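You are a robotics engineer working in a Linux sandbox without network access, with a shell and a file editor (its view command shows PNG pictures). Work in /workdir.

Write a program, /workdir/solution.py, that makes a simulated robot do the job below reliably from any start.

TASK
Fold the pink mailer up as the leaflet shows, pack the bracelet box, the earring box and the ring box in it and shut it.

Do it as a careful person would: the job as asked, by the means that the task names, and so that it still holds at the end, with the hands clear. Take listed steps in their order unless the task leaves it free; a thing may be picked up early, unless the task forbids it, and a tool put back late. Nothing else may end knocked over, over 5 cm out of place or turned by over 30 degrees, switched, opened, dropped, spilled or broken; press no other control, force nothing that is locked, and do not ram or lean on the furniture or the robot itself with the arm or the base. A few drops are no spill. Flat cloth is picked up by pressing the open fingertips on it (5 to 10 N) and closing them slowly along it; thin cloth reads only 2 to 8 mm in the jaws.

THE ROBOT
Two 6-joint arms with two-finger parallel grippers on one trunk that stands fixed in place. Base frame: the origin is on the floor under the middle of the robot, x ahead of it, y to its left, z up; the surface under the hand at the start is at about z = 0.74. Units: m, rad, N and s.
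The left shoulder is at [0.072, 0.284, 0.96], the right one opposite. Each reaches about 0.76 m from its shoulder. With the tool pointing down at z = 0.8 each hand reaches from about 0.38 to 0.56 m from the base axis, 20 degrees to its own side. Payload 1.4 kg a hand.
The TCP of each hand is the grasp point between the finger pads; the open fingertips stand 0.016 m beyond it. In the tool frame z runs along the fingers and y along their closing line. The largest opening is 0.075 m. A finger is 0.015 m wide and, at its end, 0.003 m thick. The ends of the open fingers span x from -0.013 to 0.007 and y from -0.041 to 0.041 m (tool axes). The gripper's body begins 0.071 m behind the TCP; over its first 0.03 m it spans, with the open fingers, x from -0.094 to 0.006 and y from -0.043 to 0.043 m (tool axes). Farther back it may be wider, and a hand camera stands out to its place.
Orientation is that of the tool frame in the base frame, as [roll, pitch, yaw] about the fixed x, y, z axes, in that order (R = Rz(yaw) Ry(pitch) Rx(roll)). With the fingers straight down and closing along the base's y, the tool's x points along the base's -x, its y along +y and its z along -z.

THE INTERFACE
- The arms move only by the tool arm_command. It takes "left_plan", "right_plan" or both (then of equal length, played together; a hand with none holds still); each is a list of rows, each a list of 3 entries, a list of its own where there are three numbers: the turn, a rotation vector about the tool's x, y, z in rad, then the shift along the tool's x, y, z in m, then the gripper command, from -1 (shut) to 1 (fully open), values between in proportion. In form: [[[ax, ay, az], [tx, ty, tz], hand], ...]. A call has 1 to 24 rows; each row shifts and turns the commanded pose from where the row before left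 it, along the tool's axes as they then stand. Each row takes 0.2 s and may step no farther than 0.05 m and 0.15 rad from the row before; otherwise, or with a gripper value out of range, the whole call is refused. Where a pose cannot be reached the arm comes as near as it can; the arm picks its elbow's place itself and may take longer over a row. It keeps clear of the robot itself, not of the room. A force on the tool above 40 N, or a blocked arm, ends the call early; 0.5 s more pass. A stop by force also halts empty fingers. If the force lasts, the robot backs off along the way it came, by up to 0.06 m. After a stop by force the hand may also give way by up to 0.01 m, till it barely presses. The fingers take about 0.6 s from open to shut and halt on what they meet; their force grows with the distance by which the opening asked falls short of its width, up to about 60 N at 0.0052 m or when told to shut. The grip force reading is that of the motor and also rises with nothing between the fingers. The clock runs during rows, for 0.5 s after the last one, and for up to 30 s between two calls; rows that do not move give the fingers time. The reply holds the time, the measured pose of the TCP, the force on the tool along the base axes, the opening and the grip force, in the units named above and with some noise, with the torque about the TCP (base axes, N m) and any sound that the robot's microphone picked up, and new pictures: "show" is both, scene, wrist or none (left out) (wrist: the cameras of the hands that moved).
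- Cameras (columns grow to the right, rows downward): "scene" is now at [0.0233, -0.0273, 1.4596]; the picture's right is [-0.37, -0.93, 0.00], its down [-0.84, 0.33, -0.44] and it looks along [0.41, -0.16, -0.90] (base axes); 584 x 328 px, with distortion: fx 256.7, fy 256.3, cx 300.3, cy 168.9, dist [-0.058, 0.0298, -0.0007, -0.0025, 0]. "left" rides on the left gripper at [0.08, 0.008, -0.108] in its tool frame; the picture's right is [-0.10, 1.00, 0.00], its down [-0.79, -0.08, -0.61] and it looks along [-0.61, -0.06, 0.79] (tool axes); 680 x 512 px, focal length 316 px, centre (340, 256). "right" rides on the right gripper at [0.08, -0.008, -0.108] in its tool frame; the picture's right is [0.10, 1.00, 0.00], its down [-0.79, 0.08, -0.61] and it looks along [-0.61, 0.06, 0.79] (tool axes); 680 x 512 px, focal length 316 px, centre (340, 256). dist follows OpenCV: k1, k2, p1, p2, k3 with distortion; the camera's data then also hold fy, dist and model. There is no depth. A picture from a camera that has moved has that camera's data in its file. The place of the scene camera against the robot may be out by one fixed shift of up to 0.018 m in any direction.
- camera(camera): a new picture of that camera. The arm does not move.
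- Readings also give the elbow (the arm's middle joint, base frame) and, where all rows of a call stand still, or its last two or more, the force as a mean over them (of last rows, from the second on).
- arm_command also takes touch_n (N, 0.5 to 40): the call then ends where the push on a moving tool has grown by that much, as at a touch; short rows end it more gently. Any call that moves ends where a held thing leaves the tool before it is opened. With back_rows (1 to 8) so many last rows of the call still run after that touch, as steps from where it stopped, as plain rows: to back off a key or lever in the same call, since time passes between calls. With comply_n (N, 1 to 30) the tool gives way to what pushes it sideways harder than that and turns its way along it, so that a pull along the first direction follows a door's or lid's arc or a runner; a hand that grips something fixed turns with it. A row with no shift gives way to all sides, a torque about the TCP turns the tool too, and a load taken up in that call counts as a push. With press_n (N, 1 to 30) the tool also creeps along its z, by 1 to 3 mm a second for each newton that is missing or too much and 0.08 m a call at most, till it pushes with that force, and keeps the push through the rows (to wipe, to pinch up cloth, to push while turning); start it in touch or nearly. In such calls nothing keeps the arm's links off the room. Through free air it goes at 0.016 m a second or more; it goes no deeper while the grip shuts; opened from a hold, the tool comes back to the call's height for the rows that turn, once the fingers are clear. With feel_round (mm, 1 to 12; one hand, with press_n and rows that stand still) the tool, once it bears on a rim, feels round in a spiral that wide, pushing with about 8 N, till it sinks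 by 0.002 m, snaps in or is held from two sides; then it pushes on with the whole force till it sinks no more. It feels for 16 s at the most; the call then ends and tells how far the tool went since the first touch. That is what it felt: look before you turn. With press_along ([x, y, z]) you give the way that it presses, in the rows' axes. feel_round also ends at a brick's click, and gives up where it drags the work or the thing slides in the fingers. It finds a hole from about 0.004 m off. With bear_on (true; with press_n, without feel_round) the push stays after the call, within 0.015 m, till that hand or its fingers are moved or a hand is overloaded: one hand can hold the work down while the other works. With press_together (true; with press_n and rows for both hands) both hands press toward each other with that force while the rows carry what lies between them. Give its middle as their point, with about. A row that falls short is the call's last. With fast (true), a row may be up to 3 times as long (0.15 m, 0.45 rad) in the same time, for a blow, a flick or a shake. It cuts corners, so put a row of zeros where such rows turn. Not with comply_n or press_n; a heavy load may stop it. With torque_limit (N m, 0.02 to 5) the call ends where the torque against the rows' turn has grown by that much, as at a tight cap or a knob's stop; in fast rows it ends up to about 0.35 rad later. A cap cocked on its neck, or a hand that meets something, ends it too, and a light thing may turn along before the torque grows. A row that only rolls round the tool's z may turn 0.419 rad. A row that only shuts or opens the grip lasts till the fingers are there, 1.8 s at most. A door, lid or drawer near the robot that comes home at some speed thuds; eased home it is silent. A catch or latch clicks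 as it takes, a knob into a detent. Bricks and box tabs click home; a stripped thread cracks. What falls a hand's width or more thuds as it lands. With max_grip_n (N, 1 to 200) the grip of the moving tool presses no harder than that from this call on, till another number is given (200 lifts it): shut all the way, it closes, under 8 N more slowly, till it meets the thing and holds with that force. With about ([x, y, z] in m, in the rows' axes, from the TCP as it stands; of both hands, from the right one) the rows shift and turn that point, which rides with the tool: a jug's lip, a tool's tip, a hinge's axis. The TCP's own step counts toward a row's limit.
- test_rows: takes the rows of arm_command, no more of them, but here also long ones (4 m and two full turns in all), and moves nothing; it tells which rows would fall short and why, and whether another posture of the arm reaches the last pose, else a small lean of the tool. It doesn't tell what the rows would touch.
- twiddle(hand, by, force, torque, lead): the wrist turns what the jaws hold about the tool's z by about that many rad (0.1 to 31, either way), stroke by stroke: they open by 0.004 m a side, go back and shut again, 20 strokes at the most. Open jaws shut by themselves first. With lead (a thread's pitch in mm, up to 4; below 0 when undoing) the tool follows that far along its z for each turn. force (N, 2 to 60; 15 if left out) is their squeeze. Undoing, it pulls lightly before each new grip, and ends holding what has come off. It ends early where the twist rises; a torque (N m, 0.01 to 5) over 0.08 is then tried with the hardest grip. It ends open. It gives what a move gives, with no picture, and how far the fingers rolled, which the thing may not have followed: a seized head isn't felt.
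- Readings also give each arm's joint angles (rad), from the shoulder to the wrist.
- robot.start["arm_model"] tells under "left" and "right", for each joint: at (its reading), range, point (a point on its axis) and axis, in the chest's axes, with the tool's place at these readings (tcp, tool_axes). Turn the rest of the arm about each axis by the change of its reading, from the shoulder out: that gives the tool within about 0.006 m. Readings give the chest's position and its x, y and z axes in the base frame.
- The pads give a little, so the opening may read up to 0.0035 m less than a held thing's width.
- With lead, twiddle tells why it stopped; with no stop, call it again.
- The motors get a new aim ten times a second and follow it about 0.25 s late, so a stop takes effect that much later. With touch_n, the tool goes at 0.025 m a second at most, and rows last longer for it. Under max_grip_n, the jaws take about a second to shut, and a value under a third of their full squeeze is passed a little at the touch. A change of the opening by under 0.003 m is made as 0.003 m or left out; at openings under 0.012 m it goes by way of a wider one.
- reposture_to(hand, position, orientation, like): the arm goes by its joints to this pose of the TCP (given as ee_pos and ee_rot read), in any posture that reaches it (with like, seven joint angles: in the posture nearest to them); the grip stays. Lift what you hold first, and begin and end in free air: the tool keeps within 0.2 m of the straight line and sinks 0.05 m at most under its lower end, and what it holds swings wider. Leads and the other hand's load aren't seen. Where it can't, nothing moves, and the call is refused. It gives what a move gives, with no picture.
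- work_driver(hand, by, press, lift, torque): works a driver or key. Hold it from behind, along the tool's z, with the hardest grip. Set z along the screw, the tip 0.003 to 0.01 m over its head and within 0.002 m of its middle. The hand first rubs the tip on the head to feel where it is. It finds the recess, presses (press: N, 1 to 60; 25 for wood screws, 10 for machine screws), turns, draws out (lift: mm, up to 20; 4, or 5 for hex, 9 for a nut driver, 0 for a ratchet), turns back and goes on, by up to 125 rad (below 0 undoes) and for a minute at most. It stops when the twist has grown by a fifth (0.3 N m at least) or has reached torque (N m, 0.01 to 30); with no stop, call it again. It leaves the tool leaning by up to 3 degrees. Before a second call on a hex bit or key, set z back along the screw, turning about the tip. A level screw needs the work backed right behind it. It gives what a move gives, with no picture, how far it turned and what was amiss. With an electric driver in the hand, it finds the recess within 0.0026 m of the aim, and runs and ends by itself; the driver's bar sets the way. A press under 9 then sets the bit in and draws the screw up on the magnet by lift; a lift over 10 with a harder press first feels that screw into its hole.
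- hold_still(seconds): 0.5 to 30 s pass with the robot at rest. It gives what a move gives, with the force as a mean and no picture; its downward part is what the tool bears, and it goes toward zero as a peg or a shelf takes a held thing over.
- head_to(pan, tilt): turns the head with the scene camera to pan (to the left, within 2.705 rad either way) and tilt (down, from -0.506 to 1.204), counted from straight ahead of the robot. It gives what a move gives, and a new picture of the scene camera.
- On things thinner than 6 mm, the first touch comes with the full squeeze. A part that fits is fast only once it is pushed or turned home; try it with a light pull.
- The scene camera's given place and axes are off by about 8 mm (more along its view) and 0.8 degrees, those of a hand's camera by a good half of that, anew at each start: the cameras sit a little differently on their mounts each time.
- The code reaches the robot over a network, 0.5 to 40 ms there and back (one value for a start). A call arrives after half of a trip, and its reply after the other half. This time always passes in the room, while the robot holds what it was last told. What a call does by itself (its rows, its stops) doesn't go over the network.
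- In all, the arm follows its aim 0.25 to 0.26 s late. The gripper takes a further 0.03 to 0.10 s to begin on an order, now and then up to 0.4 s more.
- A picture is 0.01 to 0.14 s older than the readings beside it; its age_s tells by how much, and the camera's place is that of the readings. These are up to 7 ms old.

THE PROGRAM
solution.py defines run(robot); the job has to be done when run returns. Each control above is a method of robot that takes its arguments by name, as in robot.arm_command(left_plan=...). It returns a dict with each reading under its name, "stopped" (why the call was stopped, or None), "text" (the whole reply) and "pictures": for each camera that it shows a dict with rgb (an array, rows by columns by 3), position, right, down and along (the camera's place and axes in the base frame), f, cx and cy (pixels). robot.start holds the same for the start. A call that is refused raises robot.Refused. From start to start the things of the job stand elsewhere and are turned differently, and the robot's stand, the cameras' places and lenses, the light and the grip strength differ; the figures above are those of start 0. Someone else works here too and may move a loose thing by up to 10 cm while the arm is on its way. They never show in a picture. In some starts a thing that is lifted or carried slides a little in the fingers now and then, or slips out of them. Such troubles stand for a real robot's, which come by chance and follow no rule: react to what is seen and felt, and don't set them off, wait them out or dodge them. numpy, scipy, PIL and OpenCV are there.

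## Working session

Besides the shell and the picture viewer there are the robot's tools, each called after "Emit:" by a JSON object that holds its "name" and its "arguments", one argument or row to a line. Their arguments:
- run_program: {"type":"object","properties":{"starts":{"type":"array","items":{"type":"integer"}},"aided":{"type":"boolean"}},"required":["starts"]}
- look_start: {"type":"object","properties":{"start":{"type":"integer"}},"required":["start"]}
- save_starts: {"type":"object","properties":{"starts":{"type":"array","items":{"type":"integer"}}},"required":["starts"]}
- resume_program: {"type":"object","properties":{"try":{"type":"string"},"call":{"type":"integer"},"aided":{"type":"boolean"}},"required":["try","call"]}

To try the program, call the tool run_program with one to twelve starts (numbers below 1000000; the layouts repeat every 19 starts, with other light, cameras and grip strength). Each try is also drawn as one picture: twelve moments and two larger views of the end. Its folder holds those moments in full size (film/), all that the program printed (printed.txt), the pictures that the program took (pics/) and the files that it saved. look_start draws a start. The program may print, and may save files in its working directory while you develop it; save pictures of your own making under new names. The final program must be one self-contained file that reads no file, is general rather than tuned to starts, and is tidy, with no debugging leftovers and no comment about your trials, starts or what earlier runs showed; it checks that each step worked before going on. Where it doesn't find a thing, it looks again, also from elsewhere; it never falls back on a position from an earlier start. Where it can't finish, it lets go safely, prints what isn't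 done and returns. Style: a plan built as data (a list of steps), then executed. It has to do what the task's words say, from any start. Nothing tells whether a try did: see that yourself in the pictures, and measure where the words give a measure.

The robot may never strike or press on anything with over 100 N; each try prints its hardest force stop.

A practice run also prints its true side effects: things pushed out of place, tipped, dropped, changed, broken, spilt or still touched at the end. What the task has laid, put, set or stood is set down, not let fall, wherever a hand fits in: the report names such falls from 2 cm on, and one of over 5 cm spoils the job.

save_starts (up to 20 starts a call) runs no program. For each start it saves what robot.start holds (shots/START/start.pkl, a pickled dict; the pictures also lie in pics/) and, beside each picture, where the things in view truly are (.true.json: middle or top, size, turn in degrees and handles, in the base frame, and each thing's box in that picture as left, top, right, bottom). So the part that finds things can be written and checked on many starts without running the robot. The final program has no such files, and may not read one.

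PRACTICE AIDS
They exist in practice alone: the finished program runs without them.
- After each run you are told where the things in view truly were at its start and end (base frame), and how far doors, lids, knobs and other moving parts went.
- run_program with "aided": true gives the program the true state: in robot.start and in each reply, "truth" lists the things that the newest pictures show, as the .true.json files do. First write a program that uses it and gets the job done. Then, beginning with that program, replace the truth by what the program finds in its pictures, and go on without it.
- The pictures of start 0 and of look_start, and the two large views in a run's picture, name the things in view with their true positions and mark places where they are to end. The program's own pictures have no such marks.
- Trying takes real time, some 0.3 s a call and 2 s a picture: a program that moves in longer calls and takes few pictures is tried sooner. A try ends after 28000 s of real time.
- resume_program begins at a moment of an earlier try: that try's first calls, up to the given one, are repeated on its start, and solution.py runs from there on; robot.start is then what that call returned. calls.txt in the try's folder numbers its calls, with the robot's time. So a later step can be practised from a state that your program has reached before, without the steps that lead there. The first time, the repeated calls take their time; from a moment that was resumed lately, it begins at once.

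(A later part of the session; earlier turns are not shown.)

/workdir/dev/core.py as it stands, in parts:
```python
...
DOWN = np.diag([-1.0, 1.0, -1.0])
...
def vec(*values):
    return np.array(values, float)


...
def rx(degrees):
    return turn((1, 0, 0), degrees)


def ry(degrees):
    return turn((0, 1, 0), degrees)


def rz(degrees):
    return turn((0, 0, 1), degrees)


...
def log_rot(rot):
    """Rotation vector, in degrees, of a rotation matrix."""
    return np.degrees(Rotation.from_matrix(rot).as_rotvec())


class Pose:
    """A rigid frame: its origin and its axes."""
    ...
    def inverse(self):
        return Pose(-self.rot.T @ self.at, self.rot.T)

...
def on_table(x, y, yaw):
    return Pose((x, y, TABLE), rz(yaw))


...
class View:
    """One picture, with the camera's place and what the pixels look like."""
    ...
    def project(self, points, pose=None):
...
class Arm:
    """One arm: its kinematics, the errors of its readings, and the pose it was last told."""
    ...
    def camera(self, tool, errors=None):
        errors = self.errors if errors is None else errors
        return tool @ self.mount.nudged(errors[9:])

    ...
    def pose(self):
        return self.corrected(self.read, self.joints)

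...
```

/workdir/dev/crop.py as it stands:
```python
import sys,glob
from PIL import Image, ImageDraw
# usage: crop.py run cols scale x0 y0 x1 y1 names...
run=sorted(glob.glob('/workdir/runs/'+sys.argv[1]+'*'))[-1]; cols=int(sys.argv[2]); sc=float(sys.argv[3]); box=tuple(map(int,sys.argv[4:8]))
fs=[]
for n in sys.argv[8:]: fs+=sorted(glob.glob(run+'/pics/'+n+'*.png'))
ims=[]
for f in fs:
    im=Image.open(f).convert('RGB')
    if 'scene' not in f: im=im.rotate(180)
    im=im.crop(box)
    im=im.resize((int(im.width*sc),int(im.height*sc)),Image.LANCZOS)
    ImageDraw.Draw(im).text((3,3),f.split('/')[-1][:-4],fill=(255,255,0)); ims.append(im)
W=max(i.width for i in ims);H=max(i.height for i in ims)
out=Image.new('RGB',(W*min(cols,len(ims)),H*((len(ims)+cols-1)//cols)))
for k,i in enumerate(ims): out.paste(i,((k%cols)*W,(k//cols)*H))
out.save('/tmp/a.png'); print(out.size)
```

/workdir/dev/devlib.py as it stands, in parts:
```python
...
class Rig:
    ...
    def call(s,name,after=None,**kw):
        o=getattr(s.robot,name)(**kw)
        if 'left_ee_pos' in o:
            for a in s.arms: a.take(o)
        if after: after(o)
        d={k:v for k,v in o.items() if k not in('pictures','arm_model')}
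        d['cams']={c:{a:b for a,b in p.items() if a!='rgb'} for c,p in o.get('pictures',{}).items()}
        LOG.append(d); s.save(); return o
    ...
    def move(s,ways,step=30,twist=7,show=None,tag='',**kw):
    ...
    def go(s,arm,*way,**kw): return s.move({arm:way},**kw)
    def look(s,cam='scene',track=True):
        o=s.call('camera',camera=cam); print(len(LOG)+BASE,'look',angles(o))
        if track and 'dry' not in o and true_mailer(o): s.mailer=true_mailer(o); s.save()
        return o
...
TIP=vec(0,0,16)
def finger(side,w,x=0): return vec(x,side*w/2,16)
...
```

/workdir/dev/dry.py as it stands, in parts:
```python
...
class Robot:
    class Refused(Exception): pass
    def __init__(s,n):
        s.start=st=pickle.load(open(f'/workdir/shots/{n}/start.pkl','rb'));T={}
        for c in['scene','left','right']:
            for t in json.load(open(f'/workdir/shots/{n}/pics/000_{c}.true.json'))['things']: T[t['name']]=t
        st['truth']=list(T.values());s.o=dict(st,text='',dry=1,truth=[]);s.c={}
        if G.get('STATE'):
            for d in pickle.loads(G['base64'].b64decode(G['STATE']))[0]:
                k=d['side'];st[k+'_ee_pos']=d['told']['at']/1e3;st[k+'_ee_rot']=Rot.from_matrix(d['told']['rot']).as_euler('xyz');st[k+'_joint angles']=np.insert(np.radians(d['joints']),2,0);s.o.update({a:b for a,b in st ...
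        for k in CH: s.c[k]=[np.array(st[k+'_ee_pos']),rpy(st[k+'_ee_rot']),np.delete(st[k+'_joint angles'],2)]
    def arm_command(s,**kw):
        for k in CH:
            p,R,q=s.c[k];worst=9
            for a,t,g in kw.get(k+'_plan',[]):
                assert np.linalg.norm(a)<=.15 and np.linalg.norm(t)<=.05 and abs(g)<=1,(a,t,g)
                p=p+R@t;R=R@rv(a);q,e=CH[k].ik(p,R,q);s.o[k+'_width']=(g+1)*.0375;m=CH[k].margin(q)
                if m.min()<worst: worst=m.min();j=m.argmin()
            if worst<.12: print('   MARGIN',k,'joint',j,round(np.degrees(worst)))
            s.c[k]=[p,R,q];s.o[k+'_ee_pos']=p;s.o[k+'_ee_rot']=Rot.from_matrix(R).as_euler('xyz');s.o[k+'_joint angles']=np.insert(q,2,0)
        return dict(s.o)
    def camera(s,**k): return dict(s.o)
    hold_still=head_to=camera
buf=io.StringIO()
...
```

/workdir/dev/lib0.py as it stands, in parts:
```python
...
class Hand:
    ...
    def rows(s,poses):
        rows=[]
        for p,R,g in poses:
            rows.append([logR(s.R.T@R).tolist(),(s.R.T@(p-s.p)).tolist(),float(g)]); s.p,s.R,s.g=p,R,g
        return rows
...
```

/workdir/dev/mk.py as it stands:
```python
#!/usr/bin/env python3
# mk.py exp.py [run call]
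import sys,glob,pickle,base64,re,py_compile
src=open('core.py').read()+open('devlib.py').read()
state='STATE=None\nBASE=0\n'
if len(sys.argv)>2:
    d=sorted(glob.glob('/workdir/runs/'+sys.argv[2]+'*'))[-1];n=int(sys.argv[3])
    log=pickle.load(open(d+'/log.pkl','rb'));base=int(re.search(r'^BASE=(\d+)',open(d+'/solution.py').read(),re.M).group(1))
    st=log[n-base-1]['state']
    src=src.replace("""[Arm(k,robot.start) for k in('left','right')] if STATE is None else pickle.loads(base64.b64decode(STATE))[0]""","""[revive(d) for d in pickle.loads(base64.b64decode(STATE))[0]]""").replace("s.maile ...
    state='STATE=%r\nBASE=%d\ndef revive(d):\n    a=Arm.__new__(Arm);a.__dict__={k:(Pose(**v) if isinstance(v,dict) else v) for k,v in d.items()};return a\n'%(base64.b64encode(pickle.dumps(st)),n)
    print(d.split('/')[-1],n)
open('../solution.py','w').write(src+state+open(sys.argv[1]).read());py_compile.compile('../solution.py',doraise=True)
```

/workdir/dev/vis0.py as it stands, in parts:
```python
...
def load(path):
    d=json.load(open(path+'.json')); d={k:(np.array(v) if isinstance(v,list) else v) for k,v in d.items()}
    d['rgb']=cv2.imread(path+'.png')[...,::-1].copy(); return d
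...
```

Emit:
{"name": "resume_program", "arguments": {
  "try": "009_start13",
  "call": 15,
  "aided": true
}}

```text
start 13: the program ran to its end; ended at 144 s after 40 calls; force stops 0; side effects: none; picture: runs/013_start13/film.png
truly, at the start (base frame, m): pink mailer middle [0.421, 0.005, 0.741], turned -97.0 degrees; bracelet box middle [0.419, -0.299, 0.749], turned 132.0 degrees; pink mailer inside top [0.425, 0.005, 0.743], turned -97.0 degrees; earring box middle [0.318, -0.262, 0.749], turned -94.0 degrees; ring box middle [0.395, 0.36, 0.75], turned -80.0 degrees; pink mailer left front ear middle [0.35, 0.129, 0.741], turned to -0.0 degrees (shut 90.0, open 0.0); pink mailer right wall top middle [0.403, -0.152, 0.741], turned to 0.0 degrees (shut 90.0, open 0.0); pink mailer right inner wall middle [0.399, -0.185, 0.741], turned to 0.0 degrees (shut 90.0, open 0.0); pink mailer right outer wall middle [0.407, -0.118, 0.741], turned to -0.0 degrees (shut 90.0, open 0.0); pink mailer right front ear middle [0.323, -0.099, 0.741], turned to -0.0 degrees (shut 90.0, open 0.0); pink mailer front wall middle [0.335, 0.015, 0.741], turned to 0.0 degrees (shut 90.0, open 0.0); pink mailer left outer wall middle [0.436, 0.128, 0.741], turned to -0.0 degrees (shut 90.0, open 0.0); pink mailer left wall top middle [0.44, 0.162, 0.741], turned to 0.0 degrees (shut 90.0, open 0.0); pink mailer right back ear middle [0.493, -0.119, 0.741], turned to 0.0 degrees (shut 90.0, open 0.0); pink mailer left inner wall middle [0.444, 0.195, 0.741], turned to 0.0 degrees (shut 90.0, open 0.0); pink mailer left back ear middle [0.52, 0.109, 0.741], turned to 0.0 degrees (shut 90.0, open 0.0)
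truly, at the end (base frame, m): pink mailer middle [0.372, -0.002, 0.742], turned -95.0 degrees; bracelet box middle [0.419, -0.299, 0.749], turned 132.0 degrees; pink mailer inside top [0.376, -0.002, 0.743], turned -95.0 degrees; earring box middle [0.318, -0.262, 0.749], turned -94.0 degrees; ring box middle [0.395, 0.36, 0.75], turned -80.0 degrees; pink mailer right inner wall middle [0.355, -0.192, 0.747], turned to 11.2 degrees (shut 90.0, open 0.0); pink mailer left inner wall middle [0.389, 0.188, 0.749], turned to 16.2 degrees (shut 90.0, open 0.0); pink mailer right wall top middle [0.358, -0.159, 0.742], turned to -1.4 degrees (shut 90.0, open 0.0); pink mailer left front ear middle [0.298, 0.12, 0.747], turned to 0.0 degrees (shut 90.0, open 0.0); pink mailer left wall top middle [0.386, 0.155, 0.742], turned to -0.8 degrees (shut 90.0, open 0.0); pink mailer right front ear middle [0.277, -0.109, 0.747], turned to 0.0 degrees (shut 90.0, open 0.0); pink mailer right outer wall middle [0.361, -0.125, 0.742], turned to 0.1 degrees (shut 90.0, open 0.0); pink mailer left outer wall middle [0.383, 0.122, 0.742], turned to 0.1 degrees (shut 90.0, open 0.0); pink mailer right back ear middle [0.447, -0.124, 0.742], turned to 0.1 degrees (shut 90.0, open 0.0); pink mailer left back ear middle [0.468, 0.105, 0.742], turned to 0.1 degrees (shut 90.0, open 0.0); polishing cloth middle [0.618, -0.475, 0.758], its own corners [[0.526, -0.42, 0.751], [0.524, -0.488, 0.747], [0.695, -0.509, 0.741], [0.71, -0.409, 0.742]], 27% lying open
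truly, parts that move: pink mailer left front ear turns from 90 (shut) to 0 (open) degrees: -0 at the start, -0 to -0 on the way, 0 at the end; pink mailer right wall top turns from 90 (shut) to 0 (open) degrees: 0 at the start, -1.4 to 3.4 on the way, -1.4 at the end; pink mailer right inner wall turns from 90 (shut) to 0 (open) degrees: 0 at the start, 0 to 39.6 on the way, 11.2 at the end; pink mailer right outer wall turns from 90 (shut) to 0 (open) degrees: -0 at the start, -0.2 to 0.1 on the way, 0.1 at the end; pink mailer right front ear turns from 90 (shut) to 0 (open) degrees: -0 at the start, -0 to -0 on the way, 0 at the end; pink mailer front wall turns from 90 (shut) to 0 (open) degrees: 0 at the start, 0 to 36.9 on the way, 10.8 at the end; pink mailer left outer wall turns from 90 (shut) to 0 (open) degrees: -0 at the start, -0.1 to 0.2 on the way, 0.1 at the end; pink mailer left wall top turns from 90 (shut) to 0 (open) degrees: 0 at the start, -0.8 to 6.4 on the way, -0.8 at the end
9.0  M373,3,741 -6 t0 
24 shut r[-56.1 -36.    1.5] e[-1.5 -1.   7.5] F[-2  1 18] w58.2  
   grip 7.2
25 roll15 r[-59.2 -36.2   1.2] e[-1.1 -1.2  7.2] F[-3 -1 15] w57.9 f=17 M370,3,741 -6 t0 
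   grip 6.7
26 roll25 r[-59.8 -36.9   1.4] e[-1.7 -1.9  7.4] F[-3 -1 12] w57.0 f=27 M370,3,741 -6 t0 
   grip 8.3
27 roll35 r[-59.9 -36.8   1.3] e[-1.8 -1.8  7.3] F[-4 -3 10] w57.0 f=37 M370,3,741 -6 t0 
   grip 8.4
28 off r[-49.  -34.8  78.4] e[-0.9  0.2 -1.6] F[ 4  5 -1] w75.0  
29 look f=11 M372,3,742 -6 t0
30 above r[  55.6 -106.2    9.2] e[ 1.  -0.2  1.2] F[-1  0  2] w66.0  
31 press r[  54.8 -107.1    0.4] e[ 0.2 -1.1  6.4] F[-3 -1 10] w65.7 f=11 M372,3,742 -6 t0 
32 shut r[  56.2 -107.     0.3] e[ 1.6 -1.   6.3] F[ 4  2 11] w50.4  
   grip 7.4
33 roll15 r[  57.3 -108.2   -1.1] e[-0.8 -2.2  4.9] F[ 0  4 11] w37.2 f=11 M374,2,742 -5 t0 
   grip 0.1
34 roll30 r[  57.8 -107.1   -5.8] e[-0.3 -1.1  0.2] F[-2 -2  2] w15.9 f=11 M377,0,741 -4 t0 
   grip 0.1
35 roll45 r[  58.  -104.6   -6.1] e[-0.1  1.4 -0.1] F[ 1 -1  3] w0.0 f=11 M377,0,741 -4 t0 
   grip 40.4
36 off r[  47.7 -106.3   80.1] e[-0.4 -0.3  0.1] F[-6 -5  0] w75.0  
37  r[ -81.2 -393.4  217. ] e[ 0.  -0.2 -3. ] F[-1  0 -4] w75.0  
38 look f=11 M374,1,742 -5 t0
39 above r[   0.7 -159.3    7.9] e[ 0.7 -0.3 -0.1] F[0 0 2] w66.9  
40 press r[  -0.1 -159.8    0.1] e[-0.1 -0.8  6.1] F[ 0  0 21] w66.9 f=11 M374,1,742 -5 t0 
41 shut r[  -0.5 -160.4    0. ] e[-0.5 -1.4  6. ] F[ 3 -1 20] w57.0  
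   grip 12.1
42 roll20 r[  -0.5 -164.     0.7] e[-0.5 -1.5  6.7] F[ 1 -2 17] w55.5 Ri=21 f=11 M374,-3,742 -5 t0 
   grip 12.9
43 roll40 r[  -0.4 -165.1    1.9] e[-0.4 -2.6  7.9] F[-1  1 11] w54.3 Ri=40 Rt=3 f=11 M374,-3,742 -5 t0 
   grip 11.9
44 off r[  -0.7 -152.6   78. ] e[-0.7 -0.1 -2. ] F[ 5  3 -1] w75.0  
45  r[ -90.1 -391.2  217.4] e[-0.1 -0.7 -2.6] F[-1  0 -3] w75.0  
46 look Ri=11 M373,-3,742 -5 t0
47 above l[  1.7 153.7   8.2] e[1.7 1.4 0.2] F[-2  1  2] w75.0  
48 press l[  1.2 153.8  -0.2] e[1.2 1.5 5.8] F[-3  1 14] w75.0 Ri=11 f=11 M373,-3,742 -5 t0 
49 shut l[  0.3 154.4  -0.4] e[0.3 2.1 5.6] F[ 2  3 15] w59.7  
   grip 9.6
50 roll20 l[  0.3 158.2  -0.2] e[0.3 2.4 5.8] F[-3  2 11] w55.5 Li=18 Lt=5 f=11 M372,-1,742 -5 t0 
   grip 15.1
51 roll45 l[ -0.4 160.7   1.7] e[-0.4  4.9  7.7] F[-4  2 10] w49.2 Li=42 Lt=6 f=11 M372,-1,742 -5 t0 
   grip 8.4
52 off l[  1.3 146.8  79.2] e[ 1.3  1.  -0.8] F[ 0 -1 -1] w75.0  
53  l[-154.8  371.2  218.7] e[ 1.4  0.6 -1.3] F[ 2  0 -2] w75.0  
54 look Li=16 Ri=11 M372,-2,742 -5 t0
```

```bash
cd /workdir/dev; head -9 ../runs/013_start13/printed.txt; ls ../runs/013_start13/pics | grep png | tr '\n' ' '; python - <<'EOF'
import glob,subprocess
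fs=sorted(f.split('/')[-1][:-4] for f in glob.glob('/workdir/runs/013_start13/pics/*_right.png'))
subprocess.run(['python','crop.py','013','3','1.4','170','170','510','400']+fs[3:6]+fs[8:11])
EOF
```

```text
16  l[ 1.8 70.9  9.4] e[1.8 0.9 1.4] F[-1  0  3] w0.0 r[  1.  -70.5   8.8] e[ 1.  -0.5  0.8] F[0 0 2] w0.0  
17 press l[ 1. 71.  2.] e[1. 1. 3.] F[-4  2  7] w0.0 r[ -0.8 -70.3   2. ] e[-0.8 -0.3  3. ] F[-4 -5 10] w0.0  
18 drag l[19.4 63.1  3.9] e[19.4 -6.9  4.9] F[5 0 4] w0.0 r[ 14.8 -62.9   3.5] e[14.8  7.1  4.5] F[ 4 -1  6] w0.0  
19  l[ 1.6 71.2 58.4] e[ 1.6  1.2 -1.6] F[ 0  0 -5] w0.0 r[  0.3 -70.3  57.5] e[ 0.3 -0.3 -2.5] F[ 1  0 -4] w0.0  
20  l[-83.9 378.7 219. ] e[ 1.1 -1.3 -1. ] F[ 0 -2 -3] w75.0 r[ -84.7 -379.7  218.2] e[ 0.3  0.3 -1.8] F[-4  2 -2] w75.0  
21 look  M373,3,742 -6 t0
22 above r[-55.3 -34.8   8.9] e[-0.7  0.2  0.9] F[0 0 1] w69.0  
23 press r[-55.2 -35.5   1.4] e[-0.6 -0.5  7.4] F[-2 -1 19] w69.0  M373,3,741 -6 t0 
24 shut r[-56.1 -36.    1.5] e[-1.5 -1.   7.5] F[-2  1 18] w58.2  
032_scene.png 034_right.png 038_right.png 039_right.png 040_right.png 043_scene.png 045_right.png 048_right.png 049_right.png 050_right.png 054_scene.png 056_right.png 059_right.png 060_right.png 064_scene.png 066_left.png 069_left.png 070_left.png 074_scene.png 075_scene.png (1425, 644)
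```

View /tmp/a.png

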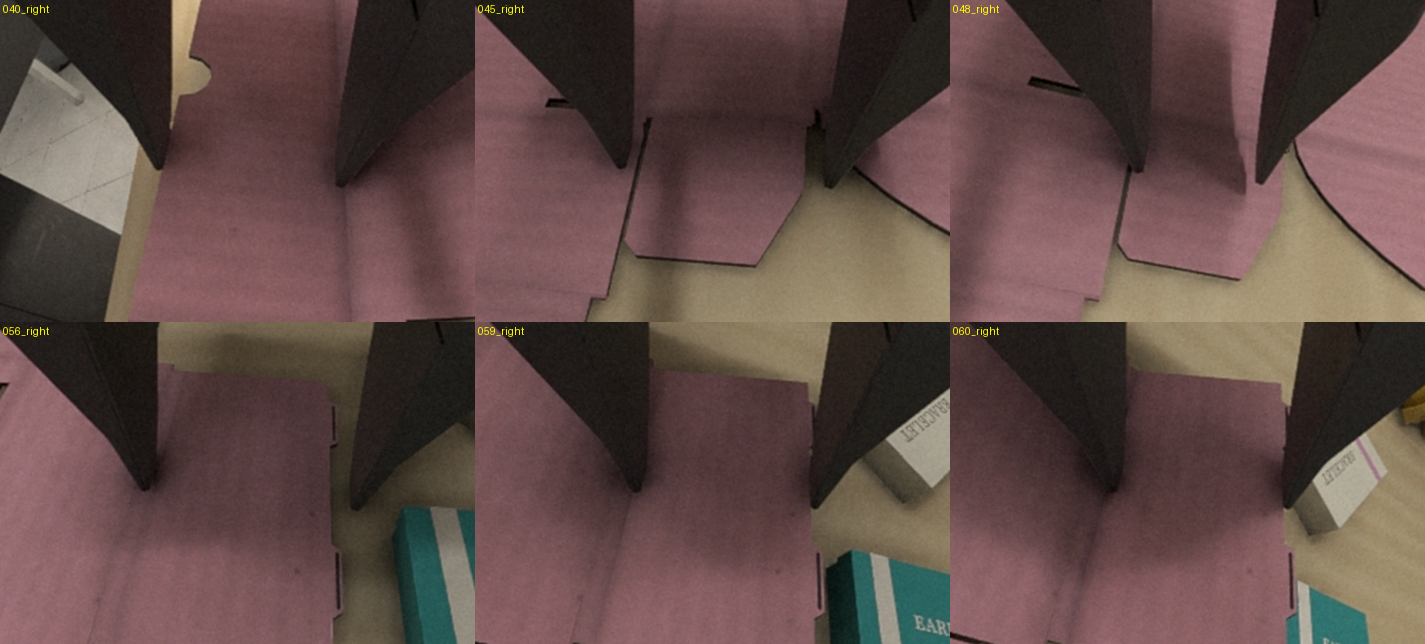

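```bash
cd /workdir/dev; cat > e7.py <<'EOF'
def arc(h,r,a,y,out,off=0):  # hinge x, radius, fold angle, lateral, direction
    c,s=np.cos(np.radians(a)),np.sin(np.radians(a))
    return vec(h+out*(r*c+off*s),y,1.5+r*s-off*c)
def run(robot):
    g=Rig(robot);L,R=g.arms
    T=lambda phi: ry(-phi)@rz(90)@DOWN
    B=finger(1,75);H=ry(-10)@rx(-15)@DOWN;g.quiet=True
    g.move({L:[((35,60,50),H,TIP,0),((35,60,8),H,TIP,0)],R:[((-130,-35,60),T(45),B,75),((-130,-35,6),None,B,75)]})
    g.go(L,((35,60,-5),None,TIP,0),step=3);g.quiet=False
    g.go(R,((-108,-35,5),None,B,75),step=4,tag='under',show='wrist')
    P=lambda a:(arc(-56.6,52,a,-35,-1,1.5),None,B,75)
    last=10
    for top,low in((60,10),(90,30),(120,50),(150,70),(170,80)):
        g.go(R,*[P(a) for a in np.arange(last,top+1,10)],step=10,tag='to%d'%top,show='wrist')
        g.go(R,*[P(a) for a in np.arange(top,low-1,-10)],step=10,tag='back',show='wrist');last=low
    g.call('hold_still',seconds=20);g.look('right',False)
    g.go(R,((-120,-35,80),None,B,75),tag='off',show='wrist')
EOF
./mk.py e7.py 013 54 && ./dry.py 13
```

```text
013_start13 54
dry run lines 14
```

Emit:
{"name": "resume_program", "arguments": {
  "try": "013_start13",
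  "call": 54,
  "aided": true
}}

```text
start 13: the program ran to its end; ended at 198 s after 16 calls; force stops 0; side effects: order box is still touched; picture: runs/014_start13/film.png
truly, at the start (base frame, m): pink mailer middle [0.421, 0.005, 0.741], turned -97.0 degrees; bracelet box middle [0.419, -0.299, 0.749], turned 132.0 degrees; pink mailer inside top [0.425, 0.005, 0.743], turned -97.0 degrees; earring box middle [0.318, -0.262, 0.749], turned -94.0 degrees; ring box middle [0.395, 0.36, 0.75], turned -80.0 degrees; pink mailer left front ear middle [0.35, 0.129, 0.741], turned to -0.0 degrees (shut 90.0, open 0.0); pink mailer right wall top middle [0.403, -0.152, 0.741], turned to 0.0 degrees (shut 90.0, open 0.0); pink mailer right inner wall middle [0.399, -0.185, 0.741], turned to 0.0 degrees (shut 90.0, open 0.0); pink mailer right outer wall middle [0.407, -0.118, 0.741], turned to -0.0 degrees (shut 90.0, open 0.0); pink mailer right front ear middle [0.323, -0.099, 0.741], turned to -0.0 degrees (shut 90.0, open 0.0); pink mailer front wall middle [0.335, 0.015, 0.741], turned to 0.0 degrees (shut 90.0, open 0.0); pink mailer left outer wall middle [0.436, 0.128, 0.741], turned to -0.0 degrees (shut 90.0, open 0.0); pink mailer left wall top middle [0.44, 0.162, 0.741], turned to 0.0 degrees (shut 90.0, open 0.0); pink mailer right back ear middle [0.493, -0.119, 0.741], turned to 0.0 degrees (shut 90.0, open 0.0); pink mailer left inner wall middle [0.444, 0.195, 0.741], turned to 0.0 degrees (shut 90.0, open 0.0); pink mailer left back ear middle [0.52, 0.109, 0.741], turned to 0.0 degrees (shut 90.0, open 0.0)
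truly, at the end (base frame, m): pink mailer middle [0.372, -0.003, 0.741], turned -95.0 degrees; bracelet box middle [0.419, -0.299, 0.749], turned 132.0 degrees; pink mailer inside top [0.376, -0.003, 0.743], turned -95.0 degrees; ring box middle [0.395, 0.36, 0.75], turned -80.0 degrees; pink mailer left outer wall middle [0.383, 0.121, 0.742], turned to 0.1 degrees (shut 90.0, open 0.0); pink mailer left back ear middle [0.468, 0.104, 0.742], turned to 0.1 degrees (shut 90.0, open 0.0); pink mailer back wall middle [0.459, -0.011, 0.741], turned to 0.0 degrees (shut 90.0, open 0.0); pink mailer left wall top middle [0.387, 0.155, 0.742], turned to -0.8 degrees (shut 90.0, open 0.0); pink mailer front wall middle [0.286, 0.005, 0.746], turned to 8.3 degrees (shut 90.0, open 0.0); pink mailer left inner wall middle [0.389, 0.187, 0.75], turned to 16.2 degrees (shut 90.0, open 0.0); pink mailer left front ear middle [0.298, 0.12, 0.746], turned to 0.0 degrees (shut 90.0, open 0.0); pink mailer right front ear middle [0.277, -0.109, 0.746], turned to 0.0 degrees (shut 90.0, open 0.0); pink mailer left lid wing middle [0.554, 0.086, 0.742], turned to 0.1 degrees (shut 90.0, open 0.0); pink mailer lid middle [0.544, -0.018, 0.742], turned to -0.0 degrees (shut 90.0, open 0.0); pink mailer right outer wall middle [0.361, -0.126, 0.742], turned to 0.1 degrees (shut 90.0, open 0.0); pink mailer right back ear middle [0.447, -0.125, 0.742], turned to 0.1 degrees (shut 90.0, open 0.0)
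truly, parts that move: pink mailer left front ear turns from 90 (shut) to 0 (open) degrees: -0 at the start, -0 to -0 on the way, 0 at the end; pink mailer right wall top turns from 90 (shut) to 0 (open) degrees: 0 at the start, -1.4 to 3.4 on the way, -1.3 at the end; pink mailer right inner wall turns from 90 (shut) to 0 (open) degrees: 0 at the start, 0 to 39.6 on the way, 11.2 at the end; pink mailer right outer wall turns from 90 (shut) to 0 (open) degrees: -0 at the start, -0.2 to 0.1 on the way, 0.1 at the end; pink mailer right front ear turns from 90 (shut) to 0 (open) degrees: -0 at the start, -0 to -0 on the way, 0 at the end; pink mailer front wall turns from 90 (shut) to 0 (open) degrees: 0 at the start, 0 to 36.9 on the way, 8.3 at the end; pink mailer left outer wall turns from 90 (shut) to 0 (open) degrees: -0 at the start, -0.1 to 0.2 on the way, 0.1 at the end; pink mailer left wall top turns from 90 (shut) to 0 (open) degrees: 0 at the start, -0.8 to 6.4 on the way, -0.8 at the end
55  l[36.5 61.3 49.8] e[ 1.5  1.3 41.8] F[-6  2  2] w0.0 r[-128.5  -65.9   74.8] e[  1.5 -30.9  68.8] F[-1 -4  1] w75.0  right hand out of reach, approached as far as the arm can: row 14 (row 14: the arm would meet the robot's body; short by 0.012 m a
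57 under r[-105.9  -38.8    6.3] e[ 2.1 -3.8  1.3] F[-3 -4  4] w75.0 Li=16 M372,-2,741 -5 t0 
58 to60 r[-80.6 -35.1  45.2] e[ 3.3 -0.1 -0.5] F[ 0  0 -4] w75.0 Li=16 f=8 M372,-2,741 -5 t0 
59 back r[-105.1  -35.1   10.4] e[ 3.  -0.1  1.4] F[0 0 4] w75.0 Li=16 f=5 M372,-2,741 -5 t0 
60 to90 r[-55.4 -35.8  53.8] e[ 2.7 -0.8  0.3] F[-2 -3  0] w75.0 Li=16 f=8 M372,-2,741 -5 t0 
61 back r[-100.2  -35.2   26.3] e[ 2.2 -0.2  0.1] F[ 0 -2  2] w75.0 Li=16 f=8 M372,-2,741 -5 t0 
62 to120 r[-28.6 -35.9  49.1] e[ 3.3 -0.9  1.8] F[-2 -4  1] w75.0 Li=16 f=8 M372,-2,741 -5 t0 
63 back r[-88.8 -35.4  40.8] e[ 2.4 -0.4  0.5] F[1 0 2] w75.0 Li=16 f=8 M372,-2,741 -5 t0 
64 to150 r[ -9.9 -35.1  30.9] e[ 2.4 -0.1  2.1] F[-3 -4  2] w75.0 Li=16 f=8 M372,-2,741 -5 t0 
65 back r[-73.3 -34.3  48.6] e[ 2.5  0.7 -1.2] F[ 1  3 -1] w75.0 Li=16 f=8 M372,-2,741 -5 t0 
66 to170 r[ -3.  -36.3  14.4] e[ 2.7 -1.3  2.4] F[-2 -3  2] w75.0 Li=16 f=8 M372,-2,741 -5 t0 
67 back r[-65.  -33.3  51.9] e[ 2.1  1.7 -0.6] F[ 1  0 -1] w75.0 Li=16 f=8 M372,-2,741 -5 t0 
69 look Li=16 f=8 M372,-3,741 -5 t0
70 off r[-118.1  -34.5   78.4] e[ 1.9  0.5 -1.6] F[ 0  0 -4] w75.0 Li=16 f=8 M372,-3,741 -5 t0
```

```bash
cd /workdir/dev; python - <<'EOF'
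import pickle
print(pickle.load(open('/workdir/runs/014_start13/log.pkl','rb'))[0]['text'])
EOF
```

```text
time_s: 144.3
left_ee_pos: [0.4099, 0.0543, 0.8122]
left_ee_rot: [-2.821, 0.22, 3.025]
left_wrist_force: [-5.3, 2.7, 1.6]
left_torque: [0.02, -0.04, -0.05]
left_width: 0.0
left_grip_force: 43.7
left_joint angles: [0.49, 0.618, 0.0, 1.73, 0.473, 1.351, 0.374]
left_elbow: [0.2132, 0.2189, 1.175]
right_ee_pos: [0.2498, -0.0558, 0.853]
right_ee_rot: [-2.426, 0.069, -1.785]
right_wrist_force: [-1.0, -4.4, 0.6]
right_torque: [0.02, 0.07, -0.02]
right_width: 0.075
right_grip_force: 0.0
right_joint angles: [1.279, 0.332, 0.0, 2.142, 0.532, 2.278, -0.103]
right_elbow: [0.0902, -0.1991, 1.21]
right hand out of reach, approached as far as the arm can: row 14 (row 14: the arm would meet the robot's body; short by 0.012 m and 0.052 rad)
left joints allow a turn about the tool's z of: [2.443, -1.745]
right joints allow a turn about the tool's z of: [2.269, 0.0]
chest position: [0.0002, 0.0001, 0.96]
chest axes: [[1.0, 0.0, 0.0], [0.0, 1.0, 0.0], [0.0, 0.0, 1.0]]
head pan, tilt: [0.056, 1.114]
```

View /workdir/runs/014_start13/film.png

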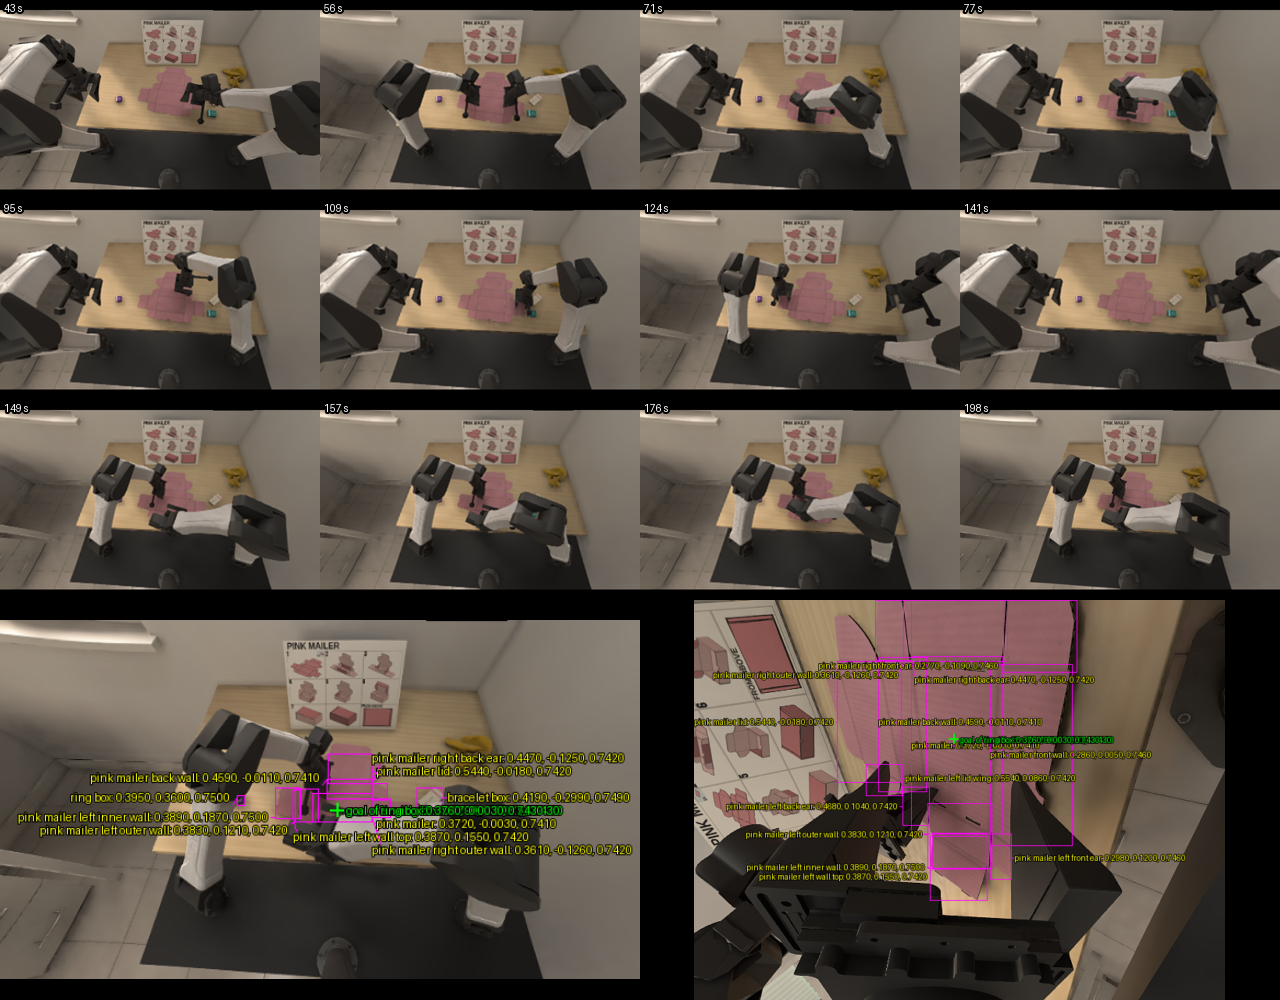

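```bash
cd /workdir/dev; cat > e8.py <<'EOF'
def probe(g,arm,poses):
    cur=arm.told;rows=[]
    for p in poses:
        d=cur.inverse()@p;rows.append([np.radians(log_rot(d.rot)).tolist(),(d.at/1e3).tolist(),1]);cur=p
    return g.robot.test_rows(**{arm.side+'_plan':rows})
def run(robot):
    import re
    g=Rig(robot);L,R=g.arms;out=[]
    for name,rot in [('r90 t45',ry(-45)@rz(90)@DOWN),('r90 t30',ry(-30)@rz(90)@DOWN),('r90 t0',rz(90)@DOWN),('r0 t0',DOWN),('r0 t30',ry(-30)@DOWN)]:
        for y in(0,-60,-120):
            ps=[Pose(vec(x,y,750)-rot@TIP,rot) for x in range(340,100,-10)]
            o=probe(g,R,ps);out.append((name,y,o['text']))
            m=re.search(r'row (\d+)',o['text']);print(name,y,m and 350-10*int(m.group(1)),o['text'][:100].replace('\n',' '))
    pickle.dump(out,open('probe.pkl','wb'))
    g.mailer=on_table(0,0,0);g.quiet=True
    g.go(L,((360,110,150),DOWN,TIP,75))
    g.go(R,((400,-150,230),rx(50)@rz(90)@DOWN,TIP,75),None,show='wrist')
    g.go(L,((360,110,150),DOWN,TIP,0),None,None);g.look('right',False)
    g.go(L,((360,110,150),rz(-90)@DOWN,TIP,0),None,None);g.look('right',False)
    g.go(L,((360,110,150),rz(-90)@DOWN,TIP,75),None,None);g.look('right',False)
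EOF
./mk.py e8.py 009 15; sed -i 's/    hold_still=head_to=camera/    hold_still=head_to=test_rows=camera/' dry.py; ./dry.py 13
```

```text
009_start13 15
dry run lines 19
```

Emit:
{"name": "resume_program", "arguments": {
  "try": "009_start13",
  "call": 15
}}

```text
start 13: the program ran to its end; ended at 60 s after 23 calls; force stops 0; side effects: none; picture: runs/015_start13/film.png
truly, at the start (base frame, m): pink mailer middle [0.421, 0.005, 0.741], turned -97.0 degrees; bracelet box middle [0.419, -0.299, 0.749], turned 132.0 degrees; pink mailer inside top [0.425, 0.005, 0.743], turned -97.0 degrees; earring box middle [0.318, -0.262, 0.749], turned -94.0 degrees; ring box middle [0.395, 0.36, 0.75], turned -80.0 degrees; pink mailer left front ear middle [0.35, 0.129, 0.741], turned to -0.0 degrees (shut 90.0, open 0.0); pink mailer right wall top middle [0.403, -0.152, 0.741], turned to 0.0 degrees (shut 90.0, open 0.0); pink mailer right inner wall middle [0.399, -0.185, 0.741], turned to 0.0 degrees (shut 90.0, open 0.0); pink mailer right outer wall middle [0.407, -0.118, 0.741], turned to -0.0 degrees (shut 90.0, open 0.0); pink mailer right front ear middle [0.323, -0.099, 0.741], turned to -0.0 degrees (shut 90.0, open 0.0); pink mailer front wall middle [0.335, 0.015, 0.741], turned to 0.0 degrees (shut 90.0, open 0.0); pink mailer left outer wall middle [0.436, 0.128, 0.741], turned to -0.0 degrees (shut 90.0, open 0.0); pink mailer left wall top middle [0.44, 0.162, 0.741], turned to 0.0 degrees (shut 90.0, open 0.0); pink mailer right back ear middle [0.493, -0.119, 0.741], turned to 0.0 degrees (shut 90.0, open 0.0); pink mailer left inner wall middle [0.444, 0.195, 0.741], turned to 0.0 degrees (shut 90.0, open 0.0);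 pink mailer left back ear middle [0.52, 0.109, 0.741], turned to 0.0 degrees (shut 90.0, open 0.0)
truly, at the end (base frame, m): pink mailer middle [0.421, 0.005, 0.741], turned -97.0 degrees; bracelet box middle [0.419, -0.299, 0.749], turned 132.0 degrees; pink mailer inside top [0.425, 0.005, 0.743], turned -97.0 degrees; earring box middle [0.318, -0.262, 0.749], turned -94.0 degrees; ring box middle [0.395, 0.36, 0.75], turned -80.0 degrees; pink mailer left front ear middle [0.35, 0.129, 0.741], turned to -0.0 degrees (shut 90.0, open 0.0); pink mailer left outer wall middle [0.436, 0.128, 0.741], turned to -0.0 degrees (shut 90.0, open 0.0); pink mailer left wall top middle [0.44, 0.162, 0.741], turned to 0.0 degrees (shut 90.0, open 0.0); pink mailer front wall middle [0.335, 0.015, 0.741], turned to 0.0 degrees (shut 90.0, open 0.0); pink mailer left inner wall middle [0.444, 0.195, 0.741], turned to 0.0 degrees (shut 90.0, open 0.0); pink mailer left back ear middle [0.52, 0.109, 0.741], turned to 0.0 degrees (shut 90.0, open 0.0); pink mailer right wall top middle [0.403, -0.152, 0.741], turned to 0.0 degrees (shut 90.0, open 0.0); pink mailer right inner wall middle [0.399, -0.185, 0.741], turned to 0.0 degrees (shut 90.0, open 0.0); pink mailer right outer wall middle [0.407, -0.118, 0.741], turned to -0.0 degrees (shut 90.0, open 0.0); pink mailer back wall middle [0.508, -0.005, 0.741], turned to -0.0 degrees (shut 90.0, open 0.0); pink mailer right front ear middle [0.323, -0.099, 0.741], turned to -0.0 degrees (shut 90.0, open 0.0)
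truly, parts that move: pink mailer left front ear turns from 90 (shut) to 0 (open) degrees: -0 at the start, -0 to -0 on the way, -0 at the end; pink mailer right wall top turns from 90 (shut) to 0 (open) degrees: 0 at the start, 0 to 0 on the way, 0 at the end; pink mailer right inner wall turns from 90 (shut) to 0 (open) degrees: 0 at the start, 0 to 0 on the way, 0 at the end; pink mailer right outer wall turns from 90 (shut) to 0 (open) degrees: -0 at the start, -0 to -0 on the way, -0 at the end; pink mailer right front ear turns from 90 (shut) to 0 (open) degrees: -0 at the start, -0 to -0 on the way, -0 at the end; pink mailer front wall turns from 90 (shut) to 0 (open) degrees: 0 at the start, 0 to 0 on the way, 0 at the end; pink mailer left outer wall turns from 90 (shut) to 0 (open) degrees: -0 at the start, -0 to -0 on the way, -0 at the end; pink mailer left wall top turns from 90 (shut) to 0 (open) degrees: 0 at the start, 0 to 0 on the way, 0 at the end
r90 t45 0 300 right hand would fall short: row 5, 6, 7, 8, 9, 10, 11, 12, 13, 14, 15, 16, 17, 18, 19, 20, 21, 22, 
r90 t45 -60 300 right hand would fall short: row 5, 6, 7, 8, 9, 10, 11, 12, 13, 14, 15, 16, 17, 18, 19, 20, 21, 22, 
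r90 t45 -120 300 right hand would fall short: row 5, 6, 7, 8, 9, 10, 11, 12, 13, 14, 15, 16, 17, 18, 19, 20, 21, 22, 
r90 t30 0 250 right hand would fall short: row 10, 11, 12, 13, 14, 15, 16, 17, 18, 19, 20, 21, 22, 23, 24 (row 10:
r90 t30 -60 250 right hand would fall short: row 10, 11, 12, 13, 14, 15, 16, 17, 18, 19, 20, 21, 22, 23, 24 (row 10:
r90 t30 -120 250 right hand would fall short: row 10, 11, 12, 13, 14, 15, 16, 17, 18, 19, 20, 21, 22, 23, 24 (row 10:
r90 t0 0 220 right hand would fall short: row 13, 14, 15, 16, 17, 18, 19, 20, 21, 22, 23, 24 (row 13: the arm wou
r90 t0 -60 220 right hand would fall short: row 13, 14, 15, 16, 17, 18, 19, 20, 21, 22, 23, 24 (row 13: the arm wou
r90 t0 -120 220 right hand would fall short: row 13, 14, 15, 16, 17, 18, 19, 20, 21, 22, 23, 24 (row 13: the arm wou
r0 t0 0 160 right hand would fall short: row 19, 20, 21, 22, 23, 24 (row 19: the arm would meet the robot's body
r0 t0 -60 160 right hand would fall short: row 19, 20, 21, 22, 23, 24 (row 19: the arm would meet the robot's body
r0 t0 -120 160 right hand would fall short: row 19, 20, 21, 22, 23, 24 (row 19: the arm would meet the robot's body
r0 t30 0 310 right hand would fall short: row 4, 5, 6, 7, 8, 9, 10, 11, 12, 13, 14, 15, 16, 17, 18, 19, 20, 21, 2
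r0 t30 -60 310 right hand would fall short: row 4, 5, 6, 7, 8, 9, 10, 11, 12, 13, 14, 15, 16, 17, 18, 19, 20, 21, 2
r0 t30 -120 310 right hand would fall short: row 4, 5, 6, 7, 8, 9, 10, 11, 12, 13, 14, 15, 16, 17, 18, 19, 20, 21, 2
19 look 
21 look 
23 look
```

```bash
cd /workdir/dev; cat > handpic.py <<'EOF'
import pickle,glob,json,numpy as np,cv2
from core import *
from PIL import Image
run='/workdir/runs/015_start13'
log=pickle.load(open(run+'/log.pkl','rb'))
def revive(d):
    a=Arm.__new__(Arm);a.__dict__={k:(Pose(**v) if isinstance(v,dict) else v) for k,v in d.items()};return a
fs=sorted(glob.glob(run+'/pics/*_right.png'));ent=[d for d in log if 'right' in d['cams']]
ims=[]
for f,d in zip(fs,ent):
    L,R=[revive(x) for x in d['state'][0]]
    p=dict(d['cams']['right'],rgb=np.array(Image.open(f).convert('RGB')));v=View(p);v.pose=R.camera(R.pose)
    T=L.pose;c=T.inverse()@v.pose.at;print(f[-13:],'cam in tool',c.round())
    ax=0 if abs(c[1])>abs(c[0]) else 1
    a=np.arange(-160,160,.8);z=np.arange(-260,40,.8);Z,A=np.meshgrid(z,a,indexing='ij');P=np.zeros((Z.size,3));P[:,ax]=A.ravel();P[:,2]=Z.ravel()
    if ax==1: P[:,0]=-44
    q=v.project(T@P).astype(np.float32);im=cv2.remap((255*(p['rgb']/255.)**.6).astype(np.uint8),q[:,0].reshape(Z.shape),q[:,1].reshape(Z.shape),cv2.INTER_LINEAR)
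    for k in range(-150,151,50): cv2.line(im,(int((k+160)/.8),0),(int((k+160)/.8),400),(0,255,255) if k else (255,0,0),1)
    for k in range(-250,41,50): cv2.line(im,(0,int((k+260)/.8)),(400,int((k+260)/.8)),(0,255,255) if k else (255,0,0),1)
    ims.append(im)
cv2.imwrite('/tmp/a.png',np.hstack(ims)[...,::-1])
EOF
python handpic.py
```

```text
042_right.png cam in tool [ -45. -411.  -83.]
045_right.png cam in tool [ -44. -411.  -84.]
047_right.png cam in tool [-410.   40.  -87.]
050_right.png cam in tool [-410.   41.  -84.]
```

View /tmp/a.png

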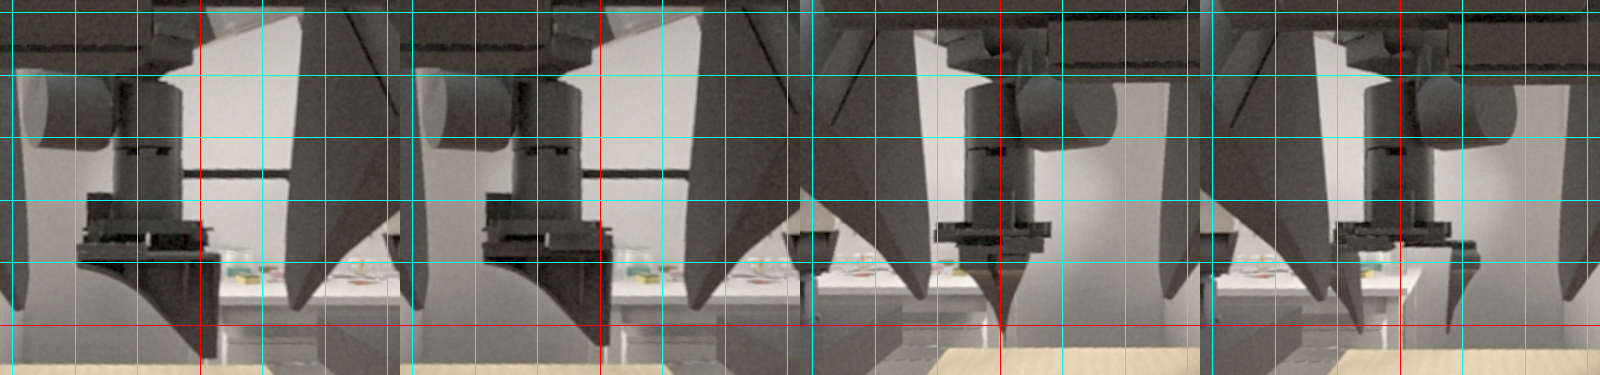

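```bash
cd /workdir/dev; cat > e7.py <<'EOF'
def arc(h,r,a,y,out,off=0):  # hinge x, radius, fold angle, lateral, direction
    c,s=np.cos(np.radians(a)),np.sin(np.radians(a))
    return vec(h+out*(r*c+off*s),y,1.5+r*s-off*c)
def run(robot):
    g=Rig(robot);L,R=g.arms
    T=lambda phi: ry(-phi)@rz(90)@DOWN
    B=finger(1,75);H=ry(-10)@rx(-15)@DOWN;g.quiet=True
    g.move({L:[((35,60,50),H,TIP,0),((35,60,8),H,TIP,0)],R:[((-100,-35,80),T(10),B,75),((-124,-35,25),T(15),B,75),((-124,-35,1),T(15),B,75)]})
    g.go(L,((35,60,-5),None,TIP,0),step=3);g.quiet=False
    def P(a):
        phi=min(45,15+(a-11)*1.2)
        if a<45: return (arc(-56.6,57,a,-35,-1,1.5)+10*T(phi)[:,2],T(phi),B,75)
        return (arc(-56.6,49,a,-35,-1,1.5),T(45),B,75)
    g.go(R,P(11),step=3,tag='under',show='wrist')
    last=20
    for top,low in((60,20),(90,30),(120,50),(150,70),(170,80)):
        g.go(R,*[P(a) for a in np.arange(last,top+1,10)],step=10,tag='to%d'%top,show='wrist')
        g.go(R,*[P(a) for a in np.arange(top,low-1,-10)],step=10,tag='back',show='wrist');last=low
    g.go(R,P(40),show='wrist')
    g.call('hold_still',seconds=20);g.look('right',False)
EOF
./mk.py e7.py 013 54 && ./dry.py 13
```

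```text
013_start13 54
dry run lines 14
```

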